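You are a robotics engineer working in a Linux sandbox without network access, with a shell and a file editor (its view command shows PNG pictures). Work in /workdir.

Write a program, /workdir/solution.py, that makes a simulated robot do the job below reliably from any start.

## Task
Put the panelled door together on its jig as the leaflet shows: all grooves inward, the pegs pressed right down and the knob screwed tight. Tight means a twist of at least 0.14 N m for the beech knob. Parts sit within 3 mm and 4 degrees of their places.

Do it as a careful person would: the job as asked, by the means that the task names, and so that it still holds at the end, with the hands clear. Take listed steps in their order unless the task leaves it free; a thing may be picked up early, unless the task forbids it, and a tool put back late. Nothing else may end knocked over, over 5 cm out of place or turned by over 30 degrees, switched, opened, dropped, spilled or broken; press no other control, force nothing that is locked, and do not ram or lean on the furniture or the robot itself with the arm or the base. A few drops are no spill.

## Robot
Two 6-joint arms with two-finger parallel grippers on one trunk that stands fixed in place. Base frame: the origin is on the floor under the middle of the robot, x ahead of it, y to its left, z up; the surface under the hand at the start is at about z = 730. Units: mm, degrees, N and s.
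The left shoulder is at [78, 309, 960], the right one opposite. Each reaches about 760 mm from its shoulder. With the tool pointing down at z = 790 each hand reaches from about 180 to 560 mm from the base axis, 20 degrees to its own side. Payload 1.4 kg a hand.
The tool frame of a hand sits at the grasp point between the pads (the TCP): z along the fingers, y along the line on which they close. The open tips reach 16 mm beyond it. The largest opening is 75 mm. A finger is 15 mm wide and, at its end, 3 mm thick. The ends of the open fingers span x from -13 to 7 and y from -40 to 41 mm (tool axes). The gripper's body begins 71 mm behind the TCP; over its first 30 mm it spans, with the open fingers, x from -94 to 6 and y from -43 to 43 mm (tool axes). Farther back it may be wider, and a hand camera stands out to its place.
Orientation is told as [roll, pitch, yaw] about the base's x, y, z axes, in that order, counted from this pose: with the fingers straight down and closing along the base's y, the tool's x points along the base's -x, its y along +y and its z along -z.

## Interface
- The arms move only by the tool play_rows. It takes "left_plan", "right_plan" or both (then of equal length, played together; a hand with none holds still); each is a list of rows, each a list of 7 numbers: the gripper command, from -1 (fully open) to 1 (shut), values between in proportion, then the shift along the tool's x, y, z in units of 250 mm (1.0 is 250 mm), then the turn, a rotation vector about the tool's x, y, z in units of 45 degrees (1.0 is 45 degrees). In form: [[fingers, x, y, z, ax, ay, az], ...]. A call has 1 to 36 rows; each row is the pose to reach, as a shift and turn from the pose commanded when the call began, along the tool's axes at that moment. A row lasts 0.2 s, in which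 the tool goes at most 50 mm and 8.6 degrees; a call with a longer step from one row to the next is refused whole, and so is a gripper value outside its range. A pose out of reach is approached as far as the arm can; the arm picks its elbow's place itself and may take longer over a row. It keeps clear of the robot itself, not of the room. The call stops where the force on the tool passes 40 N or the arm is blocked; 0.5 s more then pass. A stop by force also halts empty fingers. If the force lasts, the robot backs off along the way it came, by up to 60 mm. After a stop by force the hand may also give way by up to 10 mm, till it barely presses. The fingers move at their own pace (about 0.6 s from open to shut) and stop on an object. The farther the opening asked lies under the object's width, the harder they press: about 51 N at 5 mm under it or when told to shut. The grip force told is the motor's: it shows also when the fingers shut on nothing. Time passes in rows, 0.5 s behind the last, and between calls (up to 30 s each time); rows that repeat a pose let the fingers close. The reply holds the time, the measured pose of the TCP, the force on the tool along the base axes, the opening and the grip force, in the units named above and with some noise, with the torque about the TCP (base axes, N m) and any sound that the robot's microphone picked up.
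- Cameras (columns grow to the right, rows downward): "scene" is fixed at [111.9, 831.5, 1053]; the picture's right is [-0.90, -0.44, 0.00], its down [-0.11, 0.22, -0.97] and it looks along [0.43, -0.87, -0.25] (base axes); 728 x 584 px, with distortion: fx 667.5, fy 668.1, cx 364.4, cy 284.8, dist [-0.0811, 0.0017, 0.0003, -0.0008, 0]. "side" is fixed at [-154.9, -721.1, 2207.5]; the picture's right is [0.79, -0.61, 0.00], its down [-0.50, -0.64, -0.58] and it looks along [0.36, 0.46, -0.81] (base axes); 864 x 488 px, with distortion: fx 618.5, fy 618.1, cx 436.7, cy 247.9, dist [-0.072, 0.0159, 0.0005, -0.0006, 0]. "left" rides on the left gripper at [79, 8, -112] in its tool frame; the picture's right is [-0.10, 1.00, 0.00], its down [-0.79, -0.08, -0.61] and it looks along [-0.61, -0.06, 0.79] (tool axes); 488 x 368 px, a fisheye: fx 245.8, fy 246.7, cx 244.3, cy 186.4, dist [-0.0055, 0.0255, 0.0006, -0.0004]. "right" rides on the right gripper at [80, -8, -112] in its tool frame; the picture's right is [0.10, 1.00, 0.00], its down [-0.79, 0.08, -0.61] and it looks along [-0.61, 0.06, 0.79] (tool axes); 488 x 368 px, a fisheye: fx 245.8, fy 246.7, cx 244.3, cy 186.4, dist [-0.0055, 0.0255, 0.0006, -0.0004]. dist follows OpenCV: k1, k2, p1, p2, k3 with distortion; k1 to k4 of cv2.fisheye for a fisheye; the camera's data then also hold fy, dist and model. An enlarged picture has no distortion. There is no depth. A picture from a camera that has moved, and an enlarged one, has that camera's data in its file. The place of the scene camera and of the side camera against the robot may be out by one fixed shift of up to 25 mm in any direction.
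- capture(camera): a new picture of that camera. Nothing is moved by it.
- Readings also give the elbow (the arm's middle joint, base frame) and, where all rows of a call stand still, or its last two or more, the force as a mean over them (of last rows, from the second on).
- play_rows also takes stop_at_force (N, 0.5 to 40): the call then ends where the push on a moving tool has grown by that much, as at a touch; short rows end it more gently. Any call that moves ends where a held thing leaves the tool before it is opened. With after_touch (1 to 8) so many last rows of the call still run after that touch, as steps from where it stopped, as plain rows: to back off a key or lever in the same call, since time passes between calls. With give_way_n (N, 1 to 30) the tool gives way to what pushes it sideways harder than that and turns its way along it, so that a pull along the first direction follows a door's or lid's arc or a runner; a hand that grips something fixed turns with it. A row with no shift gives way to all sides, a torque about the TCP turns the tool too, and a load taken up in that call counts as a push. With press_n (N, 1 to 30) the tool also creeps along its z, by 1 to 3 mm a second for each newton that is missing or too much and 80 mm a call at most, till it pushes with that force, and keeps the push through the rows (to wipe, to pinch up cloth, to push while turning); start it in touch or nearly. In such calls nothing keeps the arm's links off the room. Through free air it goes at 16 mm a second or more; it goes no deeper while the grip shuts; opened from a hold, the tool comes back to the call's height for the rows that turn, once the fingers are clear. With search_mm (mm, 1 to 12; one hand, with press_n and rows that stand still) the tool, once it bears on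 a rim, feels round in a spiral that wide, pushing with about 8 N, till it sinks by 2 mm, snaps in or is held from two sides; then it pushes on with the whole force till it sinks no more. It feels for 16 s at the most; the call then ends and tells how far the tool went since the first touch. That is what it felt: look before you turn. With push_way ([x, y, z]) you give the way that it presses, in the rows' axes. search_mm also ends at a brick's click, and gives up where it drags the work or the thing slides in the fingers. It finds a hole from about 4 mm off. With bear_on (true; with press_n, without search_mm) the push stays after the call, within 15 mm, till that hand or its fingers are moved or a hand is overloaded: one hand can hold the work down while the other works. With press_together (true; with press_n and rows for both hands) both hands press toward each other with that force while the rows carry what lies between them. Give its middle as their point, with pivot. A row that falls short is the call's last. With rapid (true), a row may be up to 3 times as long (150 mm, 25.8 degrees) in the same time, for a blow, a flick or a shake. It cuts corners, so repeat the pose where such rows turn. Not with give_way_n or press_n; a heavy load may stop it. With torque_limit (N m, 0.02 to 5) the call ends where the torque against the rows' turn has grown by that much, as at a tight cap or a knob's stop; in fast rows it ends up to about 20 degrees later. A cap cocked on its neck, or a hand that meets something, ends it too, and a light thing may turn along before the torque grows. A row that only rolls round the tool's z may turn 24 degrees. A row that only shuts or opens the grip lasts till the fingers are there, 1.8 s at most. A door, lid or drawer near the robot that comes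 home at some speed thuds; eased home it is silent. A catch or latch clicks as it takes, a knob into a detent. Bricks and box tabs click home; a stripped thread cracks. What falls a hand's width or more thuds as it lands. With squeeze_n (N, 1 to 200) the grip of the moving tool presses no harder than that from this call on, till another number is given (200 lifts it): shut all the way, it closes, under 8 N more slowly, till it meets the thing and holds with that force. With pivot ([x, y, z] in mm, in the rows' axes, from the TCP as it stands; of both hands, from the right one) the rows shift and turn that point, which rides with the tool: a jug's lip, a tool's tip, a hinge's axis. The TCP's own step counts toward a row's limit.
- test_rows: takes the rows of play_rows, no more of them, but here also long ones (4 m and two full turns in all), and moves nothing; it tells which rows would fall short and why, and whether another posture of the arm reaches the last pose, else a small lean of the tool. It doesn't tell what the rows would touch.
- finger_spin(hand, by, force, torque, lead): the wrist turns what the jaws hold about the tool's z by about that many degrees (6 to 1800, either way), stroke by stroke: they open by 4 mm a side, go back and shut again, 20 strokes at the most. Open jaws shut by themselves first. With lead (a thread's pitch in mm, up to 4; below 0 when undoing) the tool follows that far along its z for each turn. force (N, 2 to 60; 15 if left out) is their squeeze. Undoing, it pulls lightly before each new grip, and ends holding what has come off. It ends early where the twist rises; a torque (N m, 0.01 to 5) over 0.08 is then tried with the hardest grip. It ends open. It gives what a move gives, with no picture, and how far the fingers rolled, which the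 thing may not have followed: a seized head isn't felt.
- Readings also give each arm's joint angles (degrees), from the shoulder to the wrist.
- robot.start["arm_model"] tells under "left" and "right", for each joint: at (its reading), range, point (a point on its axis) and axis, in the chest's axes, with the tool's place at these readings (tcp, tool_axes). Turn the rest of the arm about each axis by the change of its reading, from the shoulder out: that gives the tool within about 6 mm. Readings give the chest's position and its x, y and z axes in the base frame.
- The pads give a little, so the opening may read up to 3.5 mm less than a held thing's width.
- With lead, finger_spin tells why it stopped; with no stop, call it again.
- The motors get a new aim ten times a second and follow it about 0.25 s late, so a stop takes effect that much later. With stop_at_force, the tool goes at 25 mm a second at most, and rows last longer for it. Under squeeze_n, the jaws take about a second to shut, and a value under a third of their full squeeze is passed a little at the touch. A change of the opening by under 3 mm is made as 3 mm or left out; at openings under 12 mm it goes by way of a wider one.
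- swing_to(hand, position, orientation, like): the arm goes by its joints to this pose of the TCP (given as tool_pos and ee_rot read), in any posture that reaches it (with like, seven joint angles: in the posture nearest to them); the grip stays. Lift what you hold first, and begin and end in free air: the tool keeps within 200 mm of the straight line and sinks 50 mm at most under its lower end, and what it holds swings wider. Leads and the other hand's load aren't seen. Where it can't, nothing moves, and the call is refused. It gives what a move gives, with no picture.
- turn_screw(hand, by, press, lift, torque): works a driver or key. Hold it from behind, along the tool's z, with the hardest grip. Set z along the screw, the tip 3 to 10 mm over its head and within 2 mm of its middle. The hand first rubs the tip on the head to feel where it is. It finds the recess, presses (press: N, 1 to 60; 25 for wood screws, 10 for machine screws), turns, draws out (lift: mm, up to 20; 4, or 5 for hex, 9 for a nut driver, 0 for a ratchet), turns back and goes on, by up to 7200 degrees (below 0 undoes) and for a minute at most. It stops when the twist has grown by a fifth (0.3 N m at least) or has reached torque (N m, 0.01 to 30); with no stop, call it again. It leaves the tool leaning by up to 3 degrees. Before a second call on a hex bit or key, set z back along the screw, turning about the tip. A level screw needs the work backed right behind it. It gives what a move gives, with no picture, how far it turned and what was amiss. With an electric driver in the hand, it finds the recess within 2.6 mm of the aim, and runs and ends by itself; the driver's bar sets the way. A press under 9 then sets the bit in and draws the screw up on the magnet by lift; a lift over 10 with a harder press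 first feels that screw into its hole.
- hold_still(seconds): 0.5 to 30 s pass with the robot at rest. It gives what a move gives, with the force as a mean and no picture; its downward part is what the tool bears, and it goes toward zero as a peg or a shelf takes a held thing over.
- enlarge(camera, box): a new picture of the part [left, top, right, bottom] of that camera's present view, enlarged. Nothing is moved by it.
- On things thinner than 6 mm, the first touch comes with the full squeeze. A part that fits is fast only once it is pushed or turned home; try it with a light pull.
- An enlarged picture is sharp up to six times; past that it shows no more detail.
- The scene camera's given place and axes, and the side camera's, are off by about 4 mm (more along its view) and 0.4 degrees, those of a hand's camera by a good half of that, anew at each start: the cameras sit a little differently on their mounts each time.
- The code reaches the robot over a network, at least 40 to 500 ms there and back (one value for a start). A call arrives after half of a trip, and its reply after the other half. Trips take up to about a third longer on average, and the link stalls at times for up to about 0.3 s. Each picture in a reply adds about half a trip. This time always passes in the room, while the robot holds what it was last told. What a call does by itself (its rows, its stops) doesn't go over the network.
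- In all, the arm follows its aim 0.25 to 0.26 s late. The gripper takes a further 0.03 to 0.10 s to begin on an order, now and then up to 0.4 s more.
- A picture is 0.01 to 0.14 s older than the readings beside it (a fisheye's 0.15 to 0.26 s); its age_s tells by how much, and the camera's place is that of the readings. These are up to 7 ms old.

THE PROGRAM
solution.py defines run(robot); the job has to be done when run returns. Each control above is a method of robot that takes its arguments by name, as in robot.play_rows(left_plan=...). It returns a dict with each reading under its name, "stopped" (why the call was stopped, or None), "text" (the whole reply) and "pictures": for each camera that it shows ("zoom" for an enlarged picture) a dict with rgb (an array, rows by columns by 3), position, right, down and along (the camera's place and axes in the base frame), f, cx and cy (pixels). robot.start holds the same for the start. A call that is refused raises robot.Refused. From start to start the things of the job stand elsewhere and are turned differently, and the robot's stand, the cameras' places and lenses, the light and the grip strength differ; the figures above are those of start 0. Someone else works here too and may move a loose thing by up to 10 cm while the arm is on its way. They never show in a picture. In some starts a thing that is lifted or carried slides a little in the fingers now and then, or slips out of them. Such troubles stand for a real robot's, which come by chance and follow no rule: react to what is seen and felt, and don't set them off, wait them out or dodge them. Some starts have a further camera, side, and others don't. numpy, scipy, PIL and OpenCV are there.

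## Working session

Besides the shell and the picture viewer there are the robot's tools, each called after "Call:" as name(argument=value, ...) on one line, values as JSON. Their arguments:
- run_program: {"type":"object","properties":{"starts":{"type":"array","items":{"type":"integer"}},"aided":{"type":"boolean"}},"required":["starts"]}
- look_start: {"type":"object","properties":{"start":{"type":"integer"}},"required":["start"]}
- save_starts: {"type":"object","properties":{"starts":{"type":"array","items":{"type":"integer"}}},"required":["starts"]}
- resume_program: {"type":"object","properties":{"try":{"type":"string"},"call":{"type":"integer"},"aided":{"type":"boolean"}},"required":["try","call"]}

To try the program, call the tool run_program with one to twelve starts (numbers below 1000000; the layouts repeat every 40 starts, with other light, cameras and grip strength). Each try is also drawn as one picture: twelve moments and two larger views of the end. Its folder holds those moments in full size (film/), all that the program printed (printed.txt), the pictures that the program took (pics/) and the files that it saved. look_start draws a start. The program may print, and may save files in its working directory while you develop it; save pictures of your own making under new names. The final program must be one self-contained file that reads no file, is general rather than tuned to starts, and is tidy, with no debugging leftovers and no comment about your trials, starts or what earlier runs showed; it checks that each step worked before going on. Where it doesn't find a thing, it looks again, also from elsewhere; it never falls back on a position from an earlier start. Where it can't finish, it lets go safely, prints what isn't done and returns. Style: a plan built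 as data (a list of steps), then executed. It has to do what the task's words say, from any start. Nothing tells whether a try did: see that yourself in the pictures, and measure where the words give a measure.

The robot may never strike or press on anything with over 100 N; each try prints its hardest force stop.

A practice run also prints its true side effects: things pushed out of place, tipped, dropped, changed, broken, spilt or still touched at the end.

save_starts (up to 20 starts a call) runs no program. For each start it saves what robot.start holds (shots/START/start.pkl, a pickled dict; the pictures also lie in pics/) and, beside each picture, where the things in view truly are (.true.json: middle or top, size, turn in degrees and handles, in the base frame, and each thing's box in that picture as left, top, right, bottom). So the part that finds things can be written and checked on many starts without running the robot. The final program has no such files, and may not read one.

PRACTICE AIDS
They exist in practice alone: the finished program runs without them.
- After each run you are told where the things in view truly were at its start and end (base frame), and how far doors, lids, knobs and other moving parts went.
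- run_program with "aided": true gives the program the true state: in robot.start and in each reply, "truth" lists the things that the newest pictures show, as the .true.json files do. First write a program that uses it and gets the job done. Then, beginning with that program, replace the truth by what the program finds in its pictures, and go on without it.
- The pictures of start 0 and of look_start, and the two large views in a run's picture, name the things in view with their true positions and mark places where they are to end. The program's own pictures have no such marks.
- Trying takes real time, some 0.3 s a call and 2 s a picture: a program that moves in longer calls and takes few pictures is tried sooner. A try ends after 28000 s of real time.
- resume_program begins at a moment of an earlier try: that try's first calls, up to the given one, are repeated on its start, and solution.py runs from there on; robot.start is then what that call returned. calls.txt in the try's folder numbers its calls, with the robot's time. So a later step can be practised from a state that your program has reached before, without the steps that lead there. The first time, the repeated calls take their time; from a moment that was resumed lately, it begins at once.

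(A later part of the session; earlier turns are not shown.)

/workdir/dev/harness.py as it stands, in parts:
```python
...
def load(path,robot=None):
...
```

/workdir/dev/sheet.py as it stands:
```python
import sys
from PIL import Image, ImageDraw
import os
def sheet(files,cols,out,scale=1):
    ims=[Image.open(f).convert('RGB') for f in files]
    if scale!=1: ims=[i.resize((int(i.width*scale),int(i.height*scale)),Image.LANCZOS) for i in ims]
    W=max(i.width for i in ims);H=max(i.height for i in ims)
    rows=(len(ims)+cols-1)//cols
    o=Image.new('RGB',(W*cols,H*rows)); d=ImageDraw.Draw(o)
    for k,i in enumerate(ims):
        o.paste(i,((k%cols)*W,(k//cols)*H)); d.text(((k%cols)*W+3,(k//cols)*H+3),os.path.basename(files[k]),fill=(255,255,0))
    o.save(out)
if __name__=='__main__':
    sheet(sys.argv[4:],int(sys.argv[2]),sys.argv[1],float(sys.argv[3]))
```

```bash
cd /workdir; ls runs | tail -13; cat runs/044_start169/printed.txt | cut -c1-200 | tail -15; sed -n '/===== 14/,$p' runs/044_start169/trace.txt | cut -c1-170 | head -70
```

```text
043_start125
044_start160
044_start163
044_start167
044_start169
044_start170
044_start171
044_start173
044_start174
044_start179
044_start180
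044_start181
044_start184
[545 1160s] right peg of the knob stile: the peg is not right down. Trying again.
[545 1160s] right peg of the knob stile: the peg is not right down. Trying again.
[545 1160s] TROUBLE the peg is not right down
[545 1160s] SNAP 
real 1702 s 0@0 1@0 2@13 3@37 4@60 5@102 6@145 7@250 8@300 9@339 10@378 11@413 12@440 13@476
[512 1102s] ===== 14 right peg of the knob stile
[512 1102s] > pick peg right off0 tilt0
[516 1115s]  look r (-127.4 -279.3 63.8|0.3 -0.1 14.8) corr [ 0.1  0.8 -0.5] p:23/1.00/1.0 F(-128.1 -281.3 2.0|0.0 0.0 -0.0) [-0.2  0.4 -0.8] 30.0
[519 1122s] < pick True
[520 1122s]  look r (-126.5 -280.3 63.8|0.0 0.1 14.9) corr [ 0.8  0.7 -0.3] p:12/0.83/0.8 L(-126.8 -280.4 24.5|0.0 -0.0 14.9) [-1.1 -0.3 -0.8] 8.9
[522 1126s]  look r (-91.1 -120.8 75.4|-0.0 -0.0 29.9) corr [ 0.7 -0.1  0. ] p:14/1.00/1.0 L(-91.1 -120.8 35.9|0.6 -1.1 29.9) [ 0.1  0.1 -0.2] 8.9
[523 1129s]   tap aim [ -91.6 -119.7   12. ] got [ -91.7 -118.2   19.2] [0.1, 0.4, 5.5]
[525 1129s]  look r (-91.4 -118.0 59.3|-0.3 1.0 30.1) corr [-0.4 -0.   0.6] p:29/1.00/1.0 L(-92.0 -118.0 19.7|0.2 -0.2 30.1) [0.1 0.4 5.5] 8.9
[527 1133s]   tap aim [ -91.6 -138.4   13. ] got [ -91.4 -137.5   12.9] [0.5, -0.5, 0.9]
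[536 1147s]  look r (-90.3 -137.3 67.2|-0.5 1.2 30.2) corr [ 0.   0.1 -0.3] ks:158/0.78/0.4 p:36/1.00/1.0 F(-91.4 -137.7 6.1|0.0 0.0 0.0) [ 0.  -0.2  0. ] 29.6
[538 1151s]   tap aim [ -88.9 -136.4   50. ] got [ -88.6 -135.3   52.4] [-0.1, 0.8, 3.8]
[541 1156s]   !! play_rows None snap
[545 1160s]  look r (-89.1 -136.7 68.5|-0.4 1.3 30.3) corr [ 0.5 -0.2 -0.1] ks:153/0.82/0.4 p:20/1.00/1.0 F(-91.3 -137.8 6.0|0.0 0.0 0.0) [ 0.3  0.5 -0.6] 0.0
[545 1160s] right peg of the knob stile: the peg is not right down. Trying again.
[545 1160s] right peg of the knob stile: the peg is not right down. Trying again.
[545 1160s] TROUBLE the peg is not right down
[545 1160s] SNAP 
```

```bash
cd /workdir; cat dev/harness.py | head -120; cat /tmp/lg.py
```

```text
"""Development wrapper: logs calls, saves overlays and snapshots for resume_program."""
import os,sys,time,pickle,copy
os.environ.setdefault('OMP_NUM_THREADS','1')
import numpy as np
import core,dbg
from core import *
np.set_printoptions(precision=2,suppress=True,linewidth=200)
class Tap:
    def __init__(s,robot): s.r=robot;s.start=robot.start;s.Refused=robot.Refused;s.n=0;s.t=0;s.log=[];s.truth=robot.start.get('truth')
    def __getattr__(s,k):
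        f=getattr(s.r,k)
        def g(**kw):
            s.n+=1;r=f(**kw);s.t=r.get('time',s.t)
            if r.get('truth'): s.truth=r['truth']
            s.log.append((s.n,k,kw,{a:b for a,b in r.items() if a!='pictures'}))
            if 'out of reach' in r.get('text',''): say('  !!',[l for l in r['text'].split('\n') if 'out of reach' in l][0][:170])
            if r.get('stopped') or r.get('heard'): (note if r.get('heard')=='snap' else say)('  !!',k,r.get('stopped'),r.get('heard'))
            return r
        return g
TAP=None
def say(*a): print(f'[{TAP.n} {TAP.t:.0f}s]',*a,flush=True)
def ab(k): return ''.join(w[0] for w in k.split())
def fmt(T): return '(%.1f %.1f %.1f|%.1f %.1f %.1f)'%(*T[:3,3],*turn_of(T@flat(0,0,-yaw_of(T)))[:2],yaw_of(T))
def dump(job,name):
    objs=[job]+job.arms;keep=[o.robot for o in objs];rep=[(a.reply,getattr(a,'views',None)) for a in job.arms];ed=job.world.__dict__.pop('edges',None)
    for o in objs: o.robot=None
    for a in job.arms: a.reply={k:v for k,v in a.reply.items() if k!='pictures'};a.views=None
    sh={t:t.shape for t in job.world.things}
    for t in sh: t.shape=None
    pickle.dump(job,open(name,'wb'))
    for t in sh: t.shape=sh[t]
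    for o,k in zip(objs,keep): o.robot=k
    for a,(r,v) in zip(job.arms,rep): a.reply,a.views=r,v
    job.world.edges=ed
def snap(job,tag=''):
    dump(job,f'snap_{TAP.n}.pkl');say('SNAP',tag)
def load(path,robot=None):
    job=pickle.load(open(path,'rb'))
    for o in [job]+job.arms: o.robot=robot
    for t in job.world.things: t.shape=SHAPES[t.kind]
    class R: start=pickle.load(open('/workdir/shots/0/start.pkl','rb'))
    fresh=Job(R)
    for o,f in zip([job,job.world]+job.arms+job.world.things,[fresh,fresh.world]+fresh.arms+[fresh.world.jig]*30):
        for k,v in vars(f).items(): vars(o).setdefault(k,v)
    if job.worker not in job.arms: job.worker=job.arms[0]
    return job
VERBOSE=0;OVERLAY=True;LINES=[]
def note(*a):
    LINES.append(f'[{TAP.n} {TAP.t:.0f}s] '+' '.join(map(str,a)))
    if VERBOSE: print(LINES[-1],flush=True)
def say(*a):
    LINES.append(f'[{TAP.n} {TAP.t:.0f}s] '+' '.join(map(str,a)));print(LINES[-1],flush=True)
_ne=core.World.normal_equations
def ne(W,arm,edges,scale): W.edges=edges;return _ne(W,arm,edges,scale)
core.World.normal_equations=ne
_take=core.World.take_in
def take_in(W,arm,views):
    T0=arm.pose();f=_take(W,arm,views);D=arm.pose()[:3,3]-T0[:3,3]
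    if TAP is None: return f
    bad=' '.join(f'{ab(k.kind)}:{v.count}/{v.share:.2f}/{v.worst:.1f}' for k,v in f.items() if (v.count>15 and (v.share<.8 or v.worst<.6) or k is arm.load or k is FOCUS[0]) and k.kind!='board')
    t=arm.load or FOCUS[0]
    note(' look',arm.name[0],fmt(arm.pose()@TOOL_DOWN),'corr',D.round(1),bad,(('L' if arm.load else 'F')+fmt(t.pose())) if t else '',np.array(arm.reply[arm.name+'_ft_force']),arm.gap)
    if OVERLAY: dbg.save(dbg.overlay(W,arm,views,1.3),f'look_{TAP.n:04d}.jpg')
    return f
core.World.take_in=take_in
FOCUS=[None]
def trace(name,show):
    f=getattr(core.Job,name)
    def g(self,*a,**k):
        note('>',name,show(*a,**k));r=f(self,*a,**k)
        if isinstance(r,bool): note('<',name,r)
        return r
    setattr(core.Job,name,g)
def _g(g,*a,**k): FOCUS[0]=g.thing;return f'{g.thing.kind} {g.arm.name} off{g.offset:.0f} tilt{g.tilt}'
for n in ('pick','put_down','feed','release'): trace(n,_g)
_tap=core.Arm.tap
def _tp(a,hi,lo):
    _tap(a,hi,lo);L=a.load.T if a.load else np.eye(4);note('  tap aim',(lo@L)[:3,3].round(1),'got',(a.pose()@L)[:3,3].round(1),a.reply[a.name+'_ft_force'])
core.Arm.tap=_tp
def _p(t,point,way): FOCUS[0]=t;return f'{t.kind} at{np.round(point,1)} by{np.round(way,1)}'
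trace('push',_p)
_att=core.Job.attempt
def attempt(job,name,step,args):
    k=[p[0] for p in PLAN].index(name);dump(job,f'snap_{TAP.n}.pkl');n0=TAP.n;t0=TAP.t
    note('=====',k,name)
    _att(job,name,step,args)
    note('DONE',k,name,f'(from {n0})',fmt(FOCUS[0].pose()) if FOCUS[0] else '');SUM.append(f'{k}@{n0}');flush()
core.Job.attempt=attempt
SUM=[]
core.print=lambda *a: say(*a)
def steps(robot,run=None,n=0,first=0,last=99,tries=None):
    """Run PLAN[first:last], from the start or from a snapshot."""
    r=tap(robot,n)
    if tries: core.TRIES=tries
    try:
        job=load(f'/workdir/runs/{run}/snap_{n}.pkl',r) if run else Job(r)
        for p in PLAN[first:last]: job.attempt(*p)
        snap(job)
        if last>=len(PLAN): job.finish()
    except (Trouble,robot.Refused) as e: say('TROUBLE',e);snap(job)
    finally: finish()
def flush():
    pickle.dump(TAP.log,open('log.pkl','wb'));open('trace.txt','w').write('\n'.join(LINES)+'\n')
def tap(robot,n=0):
    global TAP
    TAP=Tap(robot);TAP.n=n;return TAP
T0=time.time()
def finish():
    print('real %.0f s'%(time.time()-T0),' '.join(SUM));flush()
def things(job):
    for t in job.world.things[2:]: print('  ',t.kind,'LOST' if t.lost else fmt(t.pose()))
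import pickle,sys
for n,k,kw,r in pickle.load(open(f'/workdir/runs/{sys.argv[1]}/log.pkl','rb')):
    if int(sys.argv[2])<=n<=int(sys.argv[3]) and 'time' in r and k not in('capture','enlarge'):
        a=kw.get('hand') or ('left' if 'left_plan' in kw else 'right')
        print(n,k[:5],a[0],len(kw.get(a+'_plan',[])),r['time'],r[a+'_tool_pos'],r[a+'_ee_rot'],r[a+'_ft_force'],r[a+'_finger_gap'],r.get('heard',''),r.get('stopped') or '')
```

```bash
cd /workdir; ls runs/044_start169/pics | tail -4; python3 dev/sheet.py /tmp/s.png 2 1.0 runs/044_start169/look_0536.jpg runs/044_start169/look_0545.jpg; grep -h "snap" runs/044*/trace.txt -A1 | grep look | sed 's/.*p:\([0-9]*\/[0-9.]*\).*F(\([^|]*\)|.*/\1 \2/' | tr '\n' ';'
```

```text
595_right.json
595_right.png
596_zoom.json
596_zoom.png
7/1.00 -89.5 138.1 4.1;0/0.00 66.5 138.4 3.3;21/1.00 -89.6 -137.7 3.4;19/0.89 66.7 -137.2 3.2;34/0.97 -89.7 137.8 2.3;19/1.00 66.5 138.1 4.6;19/1.00 -89.4 -138.3 4.1;26/1.00 66.4 -137.3 3.8;19/1.00 -89.8 138.3 4.1;2/1.00 66.5 138.0 4.2;20/1.00 -91.3 -137.8 6.0;24/1.00 -89.5 138.8 4.0;17/1.00 66.5 137.5 3.6;30/1.00 -89.7 -137.3 2.9;31/0.77 66.4 -138.1 3.2;10/1.00 -89.7 139.1 3.4;24/1.00 -89.8 139.5 3.3;23/1.00 66.6 137.8 3.8;30/1.00 -89.9 -136.1 2.6;7/1.00 66.1 -138.2 3.6;7/1.00 -89.2 137.3 3.7;21/1.00 66.5 137.3 2.1;20/1.00 -89.7 -138.6 3.0;2/1.00 66.5 -138.2 3.5;
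```

View /tmp/s.png

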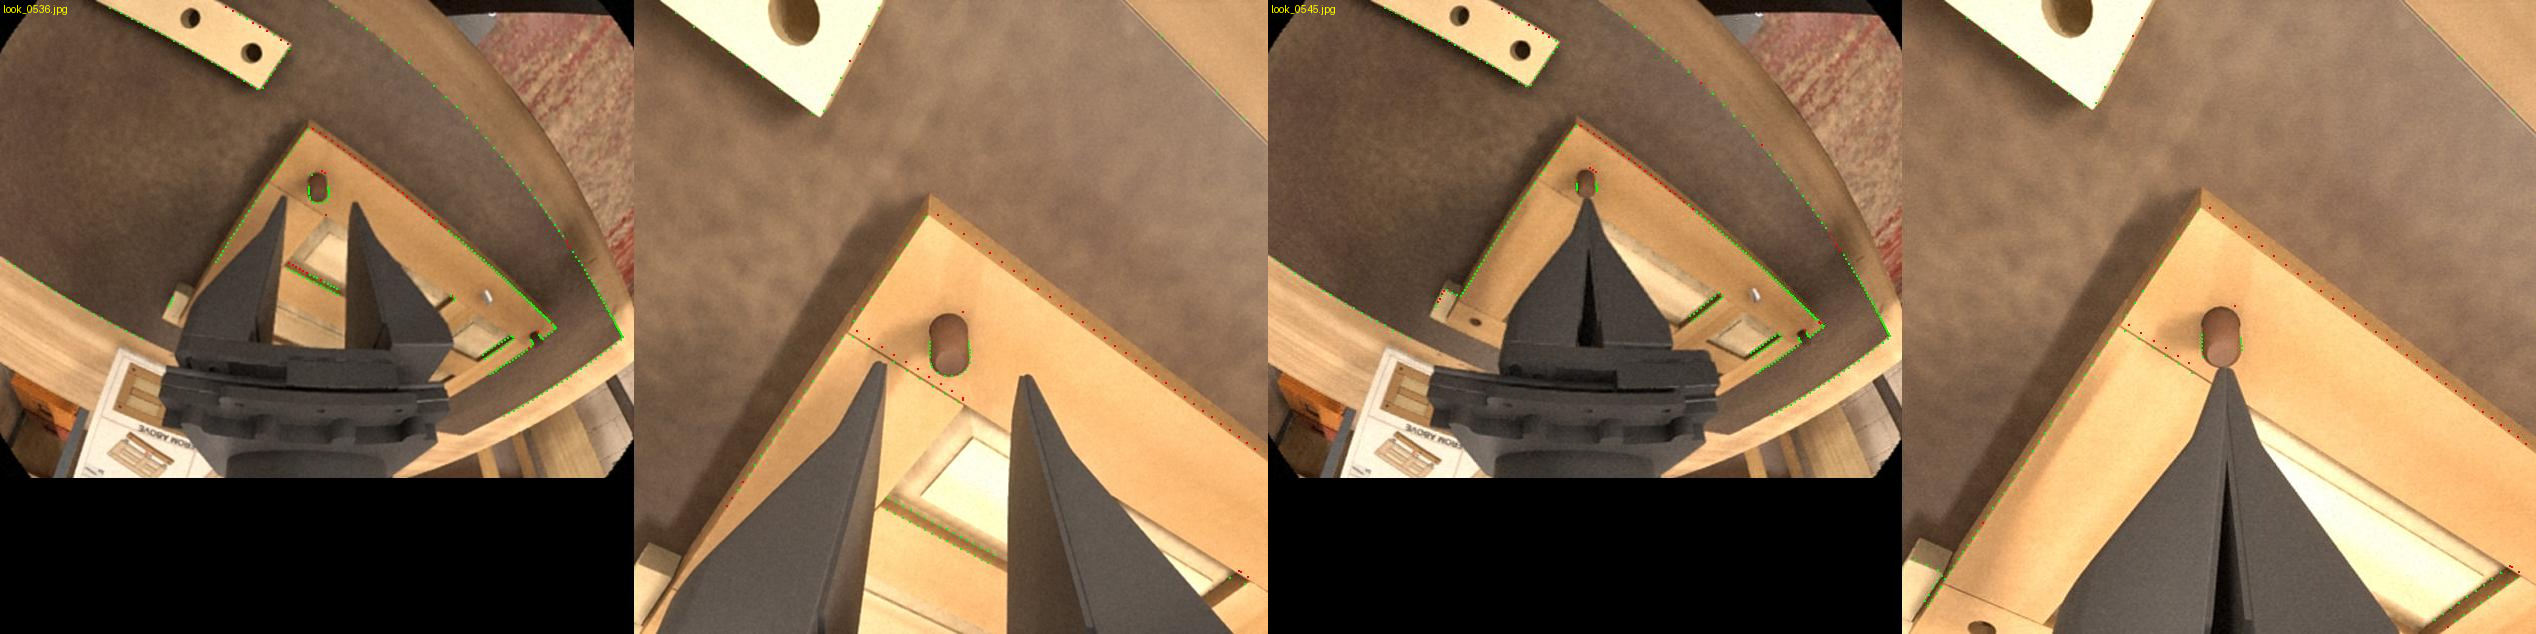

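```bash
cd /workdir; cat runs/044_start171/printed.txt | cut -c1-200 | tail -12; sed -n '/===== 13/,$p' runs/044_start171/trace.txt | cut -c1-170 | head -40
```

```text
[533 1342s] knob stile: the knob stile sticks. Trying again.
[759 1852s] left peg of the hinge stile: the peg is not right down. Trying again.
[792 1918s] left peg of the hinge stile: the peg is not right down. Trying again.
[824 1981s] TROUBLE the peg is not right down
[824 1981s] SNAP 
real 2441 s 0@0 1@0 2@13 3@54 4@81 5@123 6@170 7@253 8@298 9@338 10@373 11@428 12@629
[663 1635s] ===== 13 left peg of the hinge stile
[663 1635s] > pick peg left off0 tilt16
[669 1658s]  look l (-130.9 -205.5 64.9|-0.1 -16.2 -180.0) corr [-0.2  1.2 -2.2] k:29/0.66/0.2 p:30/1.00/1.0 F(-128.2 -205.1 2.0|0.0 0.0 0.0) [-0.4 -0.9  1.2] 30.4
[673 1669s] < pick True
[674 1669s]  look l (-132.0 -206.2 64.4|-0.4 -16.1 -179.9) corr [-0.7 -0.  -0.9] p:6/1.00/1.0 L(-127.1 -205.6 18.0|-0.5 0.3 -179.8) [ 0.7 -1.6  0.8] 8.6
[676 1676s]  look l (63.4 113.4 77.3|14.2 -8.3 -120.5) corr [-0.6 -1.7 -0.1] p:8/1.00/1.0 L(65.0 117.6 31.6|0.9 -0.3 -120.4) [ 1.2 -1.2 -0.5] 8.6
[677 1680s]   tap aim [ 66.3 120.3  12. ] got [ 67.8 120.1  18.8] [-0.6, -0.7, 5.0]
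[679 1680s]  look l (66.3 116.8 65.6|13.4 -8.3 -120.2) corr [0.1 0.3 1. ] sm:30/0.67/0.1 p:12/1.00/1.0 L(67.2 119.1 19.8|-1.2 0.4 -120.0) [-0.6 -0.7  5. ] 8.6
[681 1685s]   tap aim [ 65.5 138.4  13. ] got [ 65.4 137.7  19.2] [0.2, -0.4, 3.2]
[682 1688s]   tap aim [ 66.1 138.8  13. ] got [ 66.7 137.4  19.3] [-0.2, -0.6, 3.3]
[683 1691s]   tap aim [ 66.  139.3  13. ] got [ 66.5 137.9  19.3] [0.6, -0.1, 2.4]
[684 1693s]   tap aim [ 67.1 139.6  13. ] got [ 68.9 138.3  19.2] [0.2, -0.4, 3.2]
[685 1696s]   tap aim [ 65.5 140.7  13. ] got [ 66.  139.7  19. ] [-0.3, 0.0, 3.7]
[686 1699s]   tap aim [ 64.7 140.1  13. ] got [ 64.8 138.9  19.1] [-0.3, -0.6, 3.7]
[687 1702s]   tap aim [ 65.1 138.7  13. ] got [ 66.6 138.2  19.1] [-1.5, -0.1, 3.1]
[688 1705s]   tap aim [ 65.7 137.9  13. ] got [ 66.4 137.7  19.3] [0.3, 0.0, 2.8]
[690 1707s]  look l (67.8 117.2 85.6|14.2 -9.5 -119.9) corr [0.3 1.  0.3] p:6/0.33/0.3 L(69.7 120.1 39.8|-0.9 -0.6 -119.8) [-0.6 -0.4  1.4] 8.6
[691 1710s]   tap aim [ 65.5 120.8  12. ] got [ 66.2 119.3  19.3] [0.1, 0.6, 2.7]
[693 1710s]  look l (63.8 114.5 65.2|14.6 -9.2 -120.7) corr [-0.8 -1.4  0.1] sm:28/0.71/0.2 p:12/0.33/0.0 L(65.3 117.7 19.5|-0.2 -0.1 -120.6) [0.1 0.6 2.7] 8.6
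[695 1716s]   tap aim [ 67.9 139.4  13. ] got [ 68.4 138.3  19.1] [-0.4, -0.7, 2.5]
[696 1718s]   tap aim [ 67.4 141.1  13. ] got [ 67.9 139.7  18.9] [0.4, 0.2, 2.9]
[697 1721s]   tap aim [ 65.8 141.9  13. ] got [ 67.2 140.1  18.8] [-0.2, -0.4, 2.8]
[698 1724s]   tap aim [ 63.7 141.6  13. ] got [ 65.8 140.1  18.5] [-1.0, 1.2, 2.5]
[699 1727s]   tap aim [ 62.3 139.8  13. ] got [ 62.7 138.7  18.4] [-0.2, 1.0, 3.1]
[700 1730s]   tap aim [ 63.8 138.   13. ] got [ 64.4 137.8  18.2] [-0.6, -0.5, 3.4]
[701 1732s]   tap aim [ 65.7 136.7  13. ] got [ 67.7 136.2  18.1] [0.6, 0.5, 2.2]
[702 1735s]   tap aim [ 66.5 137.3  13. ] got [ 66.2 135.8  17.6] [-0.9, -0.2, 3.3]
[704 1737s]  look l (66.5 116.7 85.5|14.4 -9.6 -119.8) corr [0.4 0.9 0.3] p:6/0.33/0.3 L(68.4 119.8 39.7|-0.7 -0.4 -119.8) [-1.2  0.3  1. ] 8.6
[705 1741s]   tap aim [ 65.9 121.3  12. ] got [ 66.6 119.6  17.8] [-0.6, 0.0, 2.7]
[707 1741s]  look l (63.8 114.9 63.7|14.5 -9.6 -120.6) corr [-1.  -1.3 -0.1] sm:28/0.64/0.0 p:12/0.25/0.0 L(65.5 118.1 19.5|-0.3 -0.6 -120.6) [-0.6  0.   2.7] 8.6
[709 1746s]   tap aim [ 65.8 139.8  13. ] got [ 66.5 138.2  18.8] [-0.6, 0.5, 2.7]
[710 1749s]   tap aim [ 65.7 139.9  13. ] got [ 66.5 137.8  18.6] [-0.4, 0.4, 3.0]
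[711 1752s]   tap aim [ 65.6 140.1  13. ] got [ 66.3 139.2  18.6] [-0.6, -0.1, 1.7]
[712 1754s]   tap aim [ 66.8 139.6  13. ] got [ 67.5 138.7  18.5] [-0.4, -1.0, 2.1]
[713 1757s]   tap aim [ 66.  140.5  13. ] got [ 67.4 140.2  18. ] [-0.4, 0.2, 2.9]
[714 1760s]   tap aim [ 64.3 139.6  13. ] got [ 66.  138.8  17.6] [-0.1, -0.1, 2.7]
[715 1763s]   tap aim [ 63.9 138.4  13. ] got [ 65.8 137.   17.4] [-1.2, 0.1, 2.8]
[716 1766s]   tap aim [ 65.  138.3  13. ] got [ 66.1 137.   17.2] [-0.4, 0.1, 2.6]
[726 1787s]  look l (62.5 136.9 70.7|15.4 -7.9 -120.2) corr [ 0.   0.2 -0.5] sm:17/0.71/0.5 p:17/0.00/0.0 F(66.3 138.3 2.9|0.0 0.0 0.0) [-0.7 -1.  -0.7] 29.6
[728 1792s]   tap aim [ 64.2 134.1  46.2] got [ 64.8 132.7  46.6] [-0.6, 0.9, -0.9]
```

```bash
cd /workdir; python3 dev/sheet.py /tmp/s.png 2 0.8 runs/044_start171/look_0679.jpg runs/044_start171/look_0693.jpg runs/044_start171/look_0707.jpg runs/044_start171/look_0726.jpg; python3 /tmp/lg.py 044_start171 714 726
```

```text
714 play_ l 10 1760.1 [500.0, 133.1, 813.3] [1.6, 17.1, -120.9] [-0.1, -0.1, 2.7] 8.6  
715 play_ l 10 1762.9 [499.8, 131.5, 813.1] [1.7, 16.9, -120.5] [-1.2, 0.1, 2.8] 8.6  
716 play_ l 10 1765.8 [500.1, 131.5, 812.9] [1.7, 16.9, -120.7] [-0.4, 0.1, 2.6] 8.6  
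717 play_ l 14 1769.4 [502.1, 134.7, 809.1] [1.3, 18.5, -120.6] [-1.9, 1.7, 2.7] 8.6  
718 play_ l 14 1773.0 [502.4, 134.5, 805.3] [0.7, 18.2, -120.7] [-0.8, 1.1, 2.6] 8.6  
719 play_ l 14 1776.6 [505.8, 131.3, 803.1] [1.1, 18.2, -120.8] [0.8, 1.0, 2.6] 8.6  
720 play_ l 6 1778.8 [502.2, 132.6, 798.5] [1.6, 17.0, -120.2] [-0.4, 1.6, 1.9] 8.6  
721 play_ l 6 1780.8 [498.2, 132.6, 790.4] [0.5, 16.1, -120.6] [1.8, -0.4, 4.9] 8.6  
722 play_ l 5 1782.6 [497.9, 133.9, 798.9] [0.5, 16.8, -120.8] [-0.5, 1.0, -0.9] 8.6  
723 play_ l 2 1784.0 [498.4, 133.7, 800.1] [0.6, 16.9, -120.9] [-0.5, 0.9, -0.2] 29.6  
724 play_ l 9 1786.7 [497.9, 134.5, 822.7] [0.1, 16.9, -121.0] [-0.7, -1.0, -0.7] 29.6  
```

View /tmp/s.png

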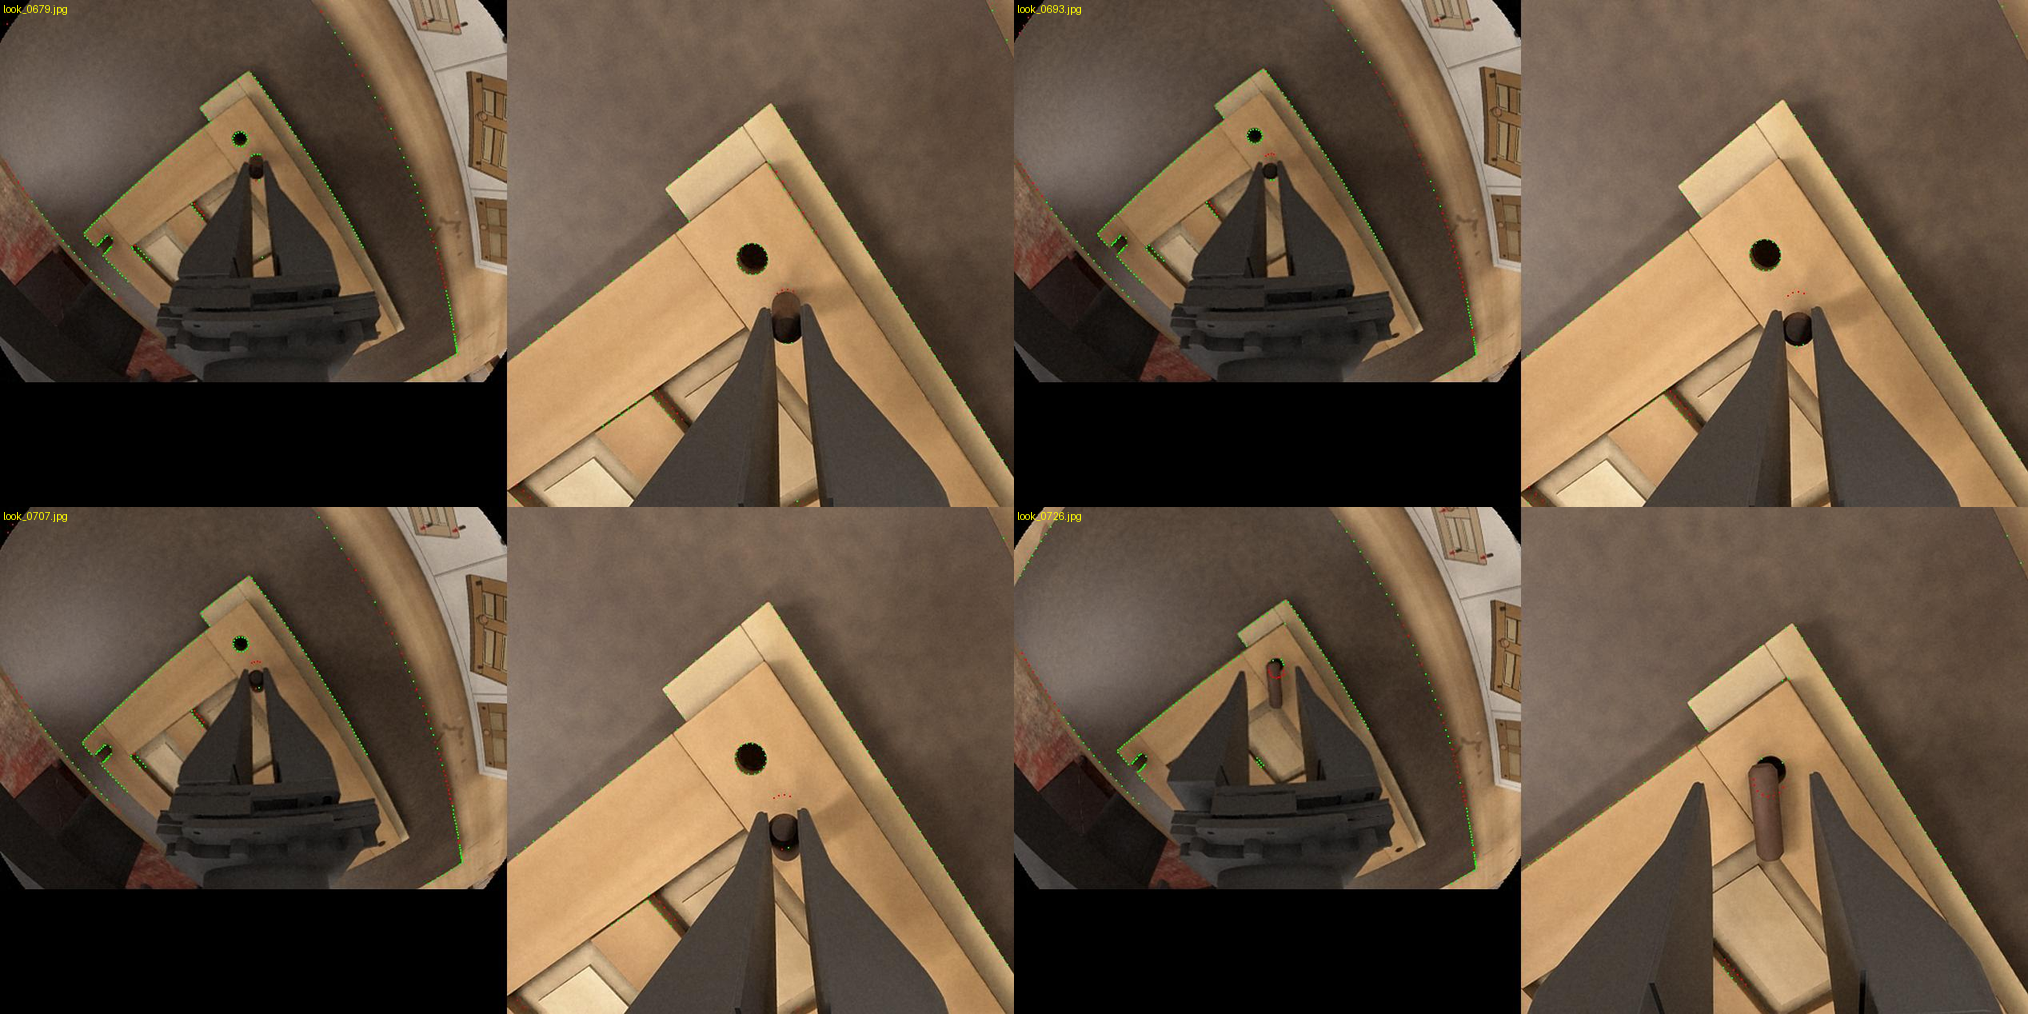

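```bash
cd /workdir; grep -H "slipped out\|left the tool\|thud" runs/*/printed.txt | cut -c6-150 | awk -F'/printed.txt:' '{print $1,$2}' | cut -c1-150 | tail -40
```

```text
038_start42 [682 1596s]   !! play_rows stopped in row 10 (left hand): the held thing left the tool; the commanded pose is now the mea
038_start42 [682 1596s] knob screwed tight: the left arm was stopped: stopped in row 10 (left hand): the held thing left the tool; th
038_start42 [695 1629s]   !! play_rows stopped in row 11 (left hand): the held thing left the tool; the commanded pose is now the mea
038_start42 [695 1629s] knob screwed tight: the left arm was stopped: stopped in row 11 (left hand): the held thing left the tool; th
038_start42 [715 1681s]   !! play_rows stopped in row 11 (left hand): the held thing left the tool; the commanded pose is now the mea
038_start42 [715 1681s] TROUBLE the left arm was stopped: stopped in row 11 (left hand): the held thing left the tool; the commanded 
040_start61 [227 528s]   !! play_rows stopped in row 1 (left hand): the held thing left the tool; the commanded pose is now the measu
040_start61 [227 528s] short muntin: the left arm was stopped in row 1 (left hand): the held thing left the tool; the commanded pose 
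040_start64 [70 210s]   !! play_rows stopped in row 6 (right hand): the held thing left the tool; the commanded pose is now the measu
040_start64 [71 212s] right end rail: the end rail slipped out of the fingers. Trying again.
041_start104 [25 128s]   !! play_rows stopped in row 12 (left hand): the held thing left the tool; the commanded pose is now the meas
041_start104 [26 130s] middle rail: the middle rail slipped out of the fingers. Trying again.
041_start125 [60 216s]   !! play_rows stopped in row 5 (right hand): the held thing left the tool; the commanded pose is now the meas
041_start125 [61 218s] right end rail: the end rail slipped out of the fingers. Trying again.
041_start125 [104 340s]   !! play_rows stopped in row 9 (left hand): the held thing left the tool; the commanded pose is now the meas
041_start125 [105 342s] left end rail: the end rail slipped out of the fingers. Trying again.
041_start50 [156 418s]   !! play_rows stopped in row 6 (right hand): the held thing left the tool; the commanded pose is now the meas
041_start50 [157 420s] first long panel: the long panel slipped out of the fingers. Trying again.
041_start56 [383 870s]   !! play_rows stopped in row 6 (right hand): the held thing left the tool; the commanded pose is now the meas
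041_start56 [384 871s] knob stile: the knob stile slipped out of the fingers. Trying again.
044_start163 [41 167s]   !! play_rows stopped in row 8 (right hand): the held thing left the tool; the commanded pose is now the meas
044_start163 [42 169s] right end rail: the end rail slipped out of the fingers. Trying again.
044_start163 [211 581s]   !! play_rows stopped in row 7 (right hand): the held thing left the tool; the commanded pose is now the mea
044_start163 [212 583s] first long panel: the long panel slipped out of the fingers. Trying again.
044_start167 [754 1736s]   !! play_rows stopped in row 22 (left hand): the held thing left the tool; the commanded pose is now the me
044_start167 [754 1736s] knob screwed tight: the left arm was stopped in row 22 (left hand): the held thing left the tool; the comman
044_start167 [755 1737s]   !! swing_to stopped (left hand): the held thing left the tool; the commanded pose is now the measured one 
044_start167 [763 1762s]   !! play_rows stopped in row 21 (left hand): the held thing left the tool; the commanded pose is now the me
044_start167 [763 1762s] knob screwed tight: the left arm was stopped in row 21 (left hand): the held thing left the tool; the comman
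044_start167 [772 1787s]   !! play_rows stopped in row 14 (left hand): the held thing left the tool; the commanded pose is now the me
044_start167 [772 1787s] TROUBLE the left arm was stopped in row 14 (left hand): the held thing left the tool; the commanded pose is 
044_start181 [895 2139s]   !! play_rows stopped in row 6 (left hand): the held thing left the tool; the commanded pose is now the mea
044_start181 [895 2139s] knob screwed tight: the left arm was stopped in row 6 (left hand): the held thing left the tool; the command
044_start181 [904 2169s]   !! play_rows stopped in row 22 (left hand): the held thing left the tool; the commanded pose is now the me
044_start181 [904 2169s] knob screwed tight: the left arm was stopped in row 22 (left hand): the held thing left the tool; the comman
044_start181 [913 2199s]   !! play_rows stopped in row 22 (left hand): the held thing left the tool; the commanded pose is now the me
044_start181 [913 2199s] TROUBLE the left arm was stopped in row 22 (left hand): the held thing left the tool; the commanded pose is 
```

```bash
cd /workdir; sed -n '/===== 16/,$p' runs/044_start167/trace.txt | cut -c1-150 | head -50
```

```text
[653 1455s] ===== 16 knob on its stud
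[653 1455s] > pick knob right off0 tilt0
[656 1462s]  look r (-127.7 -370.3 56.6|0.2 0.1 -13.9) corr [ 0.4  1.1 -0.2] k:54/1.00/1.0 F(-128.1 -372.5 0.0|0.0 0.0 1.0) [ 0.   0.4 -0.4] 49.6
[659 1470s] < pick True
[660 1470s]  look r (-127.8 -371.7 56.8|0.1 0.0 -14.1) corr [0.1 0.1 0.1] k:9/1.00/1.0 L(-129.2 -371.4 27.5|0.2 0.3 -14.1) [ 0.1  0.6 -0.8] 28.7
[662 1477s]  look r (-91.5 -5.6 77.6|0.0 -0.3 -60.3) corr [ 0.6 -0.7  0. ] k:0/0.00/0.0 L(-92.1 -4.6 48.3|0.2 -0.2 -60.3) [-1.6 -0.5  0.3] 28.6
[663 1480s]   tap aim [-93.2  -4.4  12. ] got [-93.5  -2.   19.5] [-0.1, 0.2, 4.6]
[665 1480s]  look r (-94.2 -2.1 49.3|0.3 -0.5 -59.6) corr [-1.3  1.1  0.5] mr:46/0.72/0.5 k:0/0.00/0.0 L(-94.8 -0.9 19.5|0.5 -0.3 -59.7) [-0.1  0.2  4
[667 1484s]   tap aim [-92.9  24.2  23. ] got [-94.7  26.1  31.2] [-0.5, 0.1, 4.2]
[668 1487s]   tap aim [-91.9  24.   23. ] got [-92.4  26.2  30.9] [0.1, -0.8, 2.9]
[669 1489s]   tap aim [-92.3  23.6  23. ] got [-93.1  25.2  25.7] [0.3, 0.6, 0.0]
[673 1498s] DONE 16 knob on its stud (from 653) (-93.0 25.6 24.0|0.0 0.0 0.0)
[673 1498s] ===== 17 knob screwed tight
[677 1513s]  look l (-87.5 25.0 85.4|-0.4 -0.7 30.5) corr [ 0.5  0.9 -0.2] k:0/0.00/0.0 F(-93.0 25.6 24.0|0.0 0.0 0.0) [ 0.2 -0.6 -0.2] 49.6
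[683 1531s]  look l (-93.0 26.3 49.3|0.2 0.2 30.1) corr [-0.2 -0.3 -0.4] k:0/0.00/0.0 F(-93.0 25.6 23.6|0.0 0.0 0.0) [-1.4  0.6  0.2] 49.6
[688 1545s]  look l (-92.6 27.0 49.1|0.2 0.2 30.1) corr [ 0.2  0.3 -0.4] k:0/0.00/0.0 F(-93.0 25.6 23.2|0.0 0.0 0.0) [ 0.  -0.5 -0.9] 50.2
[693 1560s]  look l (-92.6 26.8 48.0|0.4 0.4 30.2) corr [ 0.2  0.  -0.3] k:0/0.00/0.0 F(-93.0 25.6 22.7|0.0 0.0 0.0) [ 1.1 -0.9  0.5] 50.0
[699 1577s]  look l (-92.5 26.9 47.0|0.4 0.4 29.9) corr [ 0.3  0.5 -0.2] k:0/0.00/0.0 F(-93.0 25.6 22.3|0.0 0.0 0.0) [ 0.9 -0.1 -0.6] 49.8
[705 1594s]  look l (-93.0 26.8 48.9|0.4 0.5 30.2) corr [ 0.5  0.2 -0.2] k:0/0.00/0.0 F(-93.0 25.6 21.9|0.0 0.0 0.0) [-0.7 -0.3  0.7] 50.0
[710 1608s]  look l (-92.4 27.0 47.9|0.3 0.3 30.1) corr [ 0.6  0.2 -0.2] k:0/0.00/0.0 F(-93.0 25.6 21.5|0.0 0.0 0.0) [ 1.6 -0.5 -0.2] 49.8
[715 1622s]  look l (-92.6 27.0 46.6|0.3 0.2 30.3) corr [ 0.3 -0.1  0. ] k:0/0.00/0.0 F(-93.0 25.6 21.1|0.0 0.0 0.0) [-0.8  0.7 -0.5] 50.0
[720 1636s]  look l (-91.5 26.4 46.4|0.3 0.2 30.1) corr [ 0.2  0.3 -0.1] k:0/0.00/0.0 F(-93.0 25.6 20.7|0.0 0.0 0.0) [ 0.7 -0.2 -0.1] 50.2
[725 1651s]  look l (-92.5 25.9 45.3|0.3 0.3 29.8) corr [-0.4 -0.4 -0.5] k:0/0.00/0.0 F(-93.0 25.6 20.2|0.0 0.0 0.0) [ 0.5 -1.  -0.1] 50.0
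[731 1668s]  look l (-93.4 26.5 45.8|0.3 0.5 30.0) corr [-0.2  0.  -0.3] k:0/0.00/0.0 F(-93.0 25.6 20.0|0.0 0.0 0.0) [ 1.  -1.3  0. ] 50.0
[736 1682s]  look l (-91.6 28.0 46.2|0.2 0.3 30.0) corr [ 0.5  0.7 -0.3] k:0/0.00/0.0 F(-93.0 25.6 20.0|0.0 0.0 0.0) [-0.1 -0.7 -1.4] 50.0
[741 1696s]  look l (-92.7 27.1 46.3|0.2 0.2 29.9) corr [-0.1 -0.3 -0.1] k:0/0.00/0.0 F(-93.0 25.6 20.0|0.0 0.0 0.0) [-0.5 -1.   0.2] 49.8
[746 1710s]  look l (-92.6 27.0 46.7|0.3 0.1 30.0) corr [ 0.5  0.3 -0.3] k:0/0.00/0.0 F(-93.0 25.6 20.0|0.0 0.0 0.0) [-1.1  0.7 -0.7] 50.0
[751 1724s]  look l (-92.6 26.9 45.3|0.3 0.3 30.1) corr [-0.2 -0.1 -0.4] k:0/0.00/0.0 F(-93.0 25.6 20.0|0.0 0.0 0.0) [ 0.6 -1.  -0.6] 49.6
[754 1736s]   !! play_rows stopped in row 22 (left hand): the held thing left the tool; the commanded pose is now the measured one None
[754 1736s] knob screwed tight: the left arm was stopped in row 22 (left hand): the held thing left the tool; the commanded pose is now the measured o
[755 1737s]   !! swing_to stopped (left hand): the held thing left the tool; the commanded pose is now the measured one None
[760 1750s]  look l (-91.7 24.8 79.5|-0.1 -0.4 29.9) corr [ 0.1 -0.2 -0.2] k:0/0.00/0.0 F(-93.0 25.6 20.0|0.0 0.0 0.0) [1.4 0.1 0.4] 50.0
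[763 1762s]   !! play_rows stopped in row 21 (left hand): the held thing left the tool; the commanded pose is now the measured one None
[763 1762s] knob screwed tight: the left arm was stopped in row 21 (left hand): the held thing left the tool; the commanded pose is now the measured o
[769 1776s]  look l (-92.3 27.6 80.6|0.1 -0.2 29.8) corr [-0.4 -0.9  0.3] k:0/0.00/0.0 F(-93.0 25.6 20.0|0.0 0.0 0.0) [0.6 0.9 0. ] 49.6
[772 1787s]   !! play_rows stopped in row 14 (left hand): the held thing left the tool; the commanded pose is now the measured one None
[772 1787s] TROUBLE the left arm was stopped in row 14 (left hand): the held thing left the tool; the commanded pose is now the measured one
[772 1787s] SNAP 
```

```bash
cd /workdir; cat > /tmp/lg2.py <<'E'
import pickle,sys
for n,k,kw,r in pickle.load(open(f'/workdir/runs/{sys.argv[1]}/log.pkl','rb')):
    if int(sys.argv[2])<=n<=int(sys.argv[3]) and 'time' in r and k not in('capture','enlarge'):
        a=kw.get('hand') or ('left' if 'left_plan' in kw else 'right')
        print(n,k[:5],a[0],len(kw.get(a+'_plan',[])),r[a+'_tool_pos'],r[a+'_ee_rot'],r[a+'_ft_force'],r[a+'_moment'],r[a+'_finger_gap'],r[a+'_gripper_force'],kw.get('squeeze_n',''),r.get('heard',''),(r.get('stopped') or '')[:22])
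E
python3 /tmp/lg2.py 044_start167 746 772; python3 /tmp/lg2.py 044_start181 885 913; python3 dev/sheet.py /tmp/s.png 3 0.9 runs/044_start167/look_07{51,60,69}.jpg runs/044_start181/look_0{892,901,910}.jpg
```

```text
747 play_ l 2 [390.8, 28.0, 799.3] [-1.0, 0.1, 29.9] [0.0, -0.6, 0.3] [-0.02, -0.01, 0.0] 28.7 11.4 15  
748 play_ l 22 [389.0, 25.8, 798.2] [0.7, -1.0, -119.8] [-0.7, 0.0, -0.1] [0.02, -0.04, -0.03] 28.7 11.5   
749 play_ l 2 [389.1, 25.7, 798.3] [0.8, -1.0, -119.8] [-0.7, -0.4, 0.1] [0.04, -0.02, 0.0] 49.6 0.0   
750 play_ l 22 [391.1, 28.3, 797.9] [-0.9, 0.2, 30.0] [0.6, -1.0, -0.6] [0.0, 0.03, 0.04] 49.6 0.0   
752 play_ l 12 [391.1, 28.2, 800.2] [-1.2, 0.3, 30.1] [-0.1, 1.0, 0.0] [0.0, -0.01, 0.02] 49.6 0.1   
753 play_ l 2 [390.9, 28.2, 800.6] [-1.1, 0.3, 30.1] [0.1, -0.4, 0.2] [0.0, 0.0, -0.03] 28.7 12.2 15  
754 play_ l 22 [379.6, 11.2, 797.6] [0.7, -4.2, -120.8] [1.2, -1.0, -0.1] [0.04, 0.02, 0.01] 0.0 6.1   stopped in row 22 (lef
755 swing l 0 [378.8, 10.8, 797.2] [0.6, -4.3, -120.9] [0.1, 0.0, -0.4] [-0.02, 0.0, 0.01] 0.0 6.5   stopped (left hand): t
756 play_ l 9 [377.0, 11.0, 819.7] [0.1, -4.1, -121.0] [-1.1, -0.2, -0.5] [-0.04, 0.0, -0.01] 0.0 6.1   
757 play_ l 2 [377.2, 11.0, 819.9] [0.1, -4.1, -121.0] [0.3, 0.4, -0.3] [-0.03, -0.03, 0.03] 50.0 0.0   
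758 play_ l 36 [391.8, 28.1, 846.6] [-1.5, -0.1, 29.7] [-1.0, 0.3, 0.9] [0.01, -0.01, -0.02] 50.0 0.1   
759 play_ l 4 [391.9, 26.5, 831.9] [-1.5, -0.1, 29.7] [1.4, 0.1, 0.4] [-0.04, 0.0, 0.01] 50.0 0.1   
761 play_ l 16 [391.3, 30.0, 801.2] [-1.4, 0.2, 29.9] [-0.6, -0.3, 0.9] [0.0, 0.01, 0.01] 50.0 0.0   
762 play_ l 2 [390.6, 30.0, 801.1] [-1.3, 0.2, 29.8] [-1.6, 0.4, 0.6] [-0.01, -0.01, -0.03] 28.7 12.3 15  
763 play_ l 22 [381.1, 12.3, 796.8] [1.0, -4.1, -120.7] [0.0, -2.2, 0.3] [-0.02, 0.02, 0.01] 8.3 0.6   stopped in row 21 (lef
764 swing l 0 [378.8, 11.0, 795.9] [0.7, -4.6, -120.8] [0.0, -0.2, -0.1] [-0.01, 0.05, -0.04] 0.9 0.1   
765 play_ l 9 [378.5, 10.6, 818.7] [0.3, -4.6, -120.8] [0.6, 0.0, -0.5] [-0.01, -0.03, -0.02] 0.9 0.0   
766 play_ l 2 [378.6, 10.5, 818.9] [0.4, -4.6, -120.8] [1.3, -0.3, -0.3] [-0.01, 0.01, 0.01] 49.6 0.0   
767 play_ l 36 [392.1, 29.2, 846.4] [-1.7, -0.2, 29.7] [-0.6, 0.5, -0.7] [-0.03, -0.06, -0.02] 49.6 0.1   
768 play_ l 4 [391.8, 30.0, 832.5] [-1.2, -0.1, 29.7] [0.6, 0.9, 0.0] [0.02, 0.01, -0.02] 49.6 0.0   
770 play_ l 17 [392.0, 30.9, 800.3] [-1.4, 0.1, 29.8] [0.9, -0.5, 0.1] [-0.01, -0.01, 0.03] 49.6 0.1   
771 play_ l 2 [391.0, 31.4, 800.4] [-1.1, 0.3, 29.8] [-1.1, 0.3, -0.7] [-0.04, 0.0, -0.03] 28.7 14.2 15  
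772 play_ l 22 [397.6, 10.5, 796.9] [-0.1, -5.8, -67.3] [-0.6, -0.6, -0.1] [0.0, -0.02, -0.03] 0.0 39.9   stopped in row 14 (lef
885 play_ l 2 [242.2, 121.6, 801.9] [3.4, 0.5, -88.8] [0.1, 1.2, -0.1] [0.02, -0.01, -0.01] 49.8 0.1   
886 play_ l 22 [245.2, 125.7, 799.2] [-2.1, -2.9, 60.9] [-1.5, 0.1, -0.1] [-0.01, 0.02, 0.02] 49.8 0.0   
888 play_ l 2 [245.5, 125.5, 799.4] [-2.1, -2.9, 61.0] [-1.0, 0.8, -0.6] [-0.01, 0.01, -0.03] 28.9 12.7 15  
889 play_ l 23 [242.1, 121.2, 801.4] [3.5, 0.1, -88.1] [0.3, 0.9, -1.4] [0.0, -0.03, 0.07] 28.7 11.7   
890 play_ l 2 [242.5, 120.9, 801.4] [3.5, 0.1, -88.4] [0.3, 0.3, -0.2] [0.03, 0.0, 0.03] 49.8 0.0   
891 play_ l 7 [244.6, 118.9, 801.7] [3.2, -1.6, -58.9] [0.7, -0.3, 0.0] [-0.01, 0.0, 0.0] 49.8 0.1   
893 play_ l 2 [244.6, 119.0, 801.6] [3.3, -1.6, -59.2] [-0.2, 0.3, 0.4] [0.02, 0.02, -0.01] 28.9 19.4 23  
894 play_ l 11 [245.0, 111.3, 803.4] [3.9, -1.9, -88.8] [-5.5, -1.6, 1.4] [0.03, 0.07, 0.0] 25.8 23.1   
895 play_ l 6 [242.6, 107.0, 802.9] [3.3, -3.0, -89.0] [0.4, -2.0, 0.2] [-0.05, 0.03, 0.02] 0.0 38.5   stopped in row 6 (left
896 swing l 0 [242.6, 104.4, 802.6] [3.1, -3.6, -89.1] [-0.1, -1.0, -0.1] [-0.04, 0.02, -0.04] 0.0 38.3   
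897 play_ l 8 [242.5, 104.5, 823.9] [3.0, -3.6, -89.2] [-0.1, 0.4, -0.5] [0.02, 0.0, -0.02] 0.0 38.4   
898 play_ l 2 [242.5, 104.5, 823.9] [3.1, -3.6, -89.0] [0.0, 0.1, -0.5] [0.01, 0.0, 0.05] 50.3 0.0   
899 play_ l 36 [247.3, 125.8, 835.3] [-2.5, -2.9, 61.3] [0.1, 0.2, 0.1] [0.01, -0.01, 0.02] 50.3 0.0   
900 play_ l 3 [245.8, 126.0, 827.9] [-2.0, -3.0, 61.2] [-0.4, 1.0, 0.6] [0.03, 0.0, 0.03] 50.3 0.0   
902 play_ l 16 [245.1, 125.6, 799.4] [-2.2, -2.9, 60.8] [-0.4, -0.5, -0.2] [0.0, -0.01, 0.01] 50.3 0.0   
903 play_ l 2 [242.9, 126.6, 799.8] [-1.7, -3.0, 60.7] [-0.6, 0.0, 0.5] [-0.03, -0.02, -0.06] 29.1 11.1 15  
904 play_ l 22 [241.7, 106.1, 800.2] [3.0, -3.2, -89.2] [0.4, 0.0, -0.3] [0.01, 0.0, 0.01] 0.0 0.0   stopped in row 22 (lef
905 swing l 0 [241.6, 105.6, 800.2] [3.0, -3.4, -89.2] [-0.6, 0.8, -0.8] [0.0, 0.02, -0.04] 0.0 0.0   
906 play_ l 8 [242.5, 104.1, 823.8] [3.1, -3.5, -89.4] [-0.1, 0.1, 0.1] [-0.02, 0.02, -0.03] 0.0 0.1   
907 play_ l 2 [242.9, 104.6, 823.9] [3.1, -3.6, -89.2] [0.5, -0.3, 0.1] [-0.03, 0.02, 0.0] 49.8 0.0   
908 play_ l 36 [245.3, 126.3, 841.4] [-2.0, -2.9, 61.0] [-0.1, -0.4, 1.6] [0.03, -0.04, 0.0] 49.8 0.1   
909 play_ l 4 [244.8, 126.6, 827.3] [-2.1, -2.9, 61.1] [-0.2, -0.6, -0.3] [0.02, 0.02, -0.01] 49.8 0.1   
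911 play_ l 16 [245.8, 125.5, 799.8] [-2.2, -2.9, 61.1] [0.5, -0.7, 0.6] [0.04, -0.01, -0.01] 49.8 0.0   
912 play_ l 2 [242.7, 126.8, 799.3] [-1.5, -2.9, 60.9] [0.7, -0.1, 0.7] [0.04, 0.02, -0.03] 29.1 12.7 15  
913 play_ l 22 [241.5, 108.7, 801.0] [3.1, -2.7, -89.2] [-0.9, -1.8, -0.9] [0.03, 0.03, 0.01] 10.9 1.1   stopped in row 22 (lef
```

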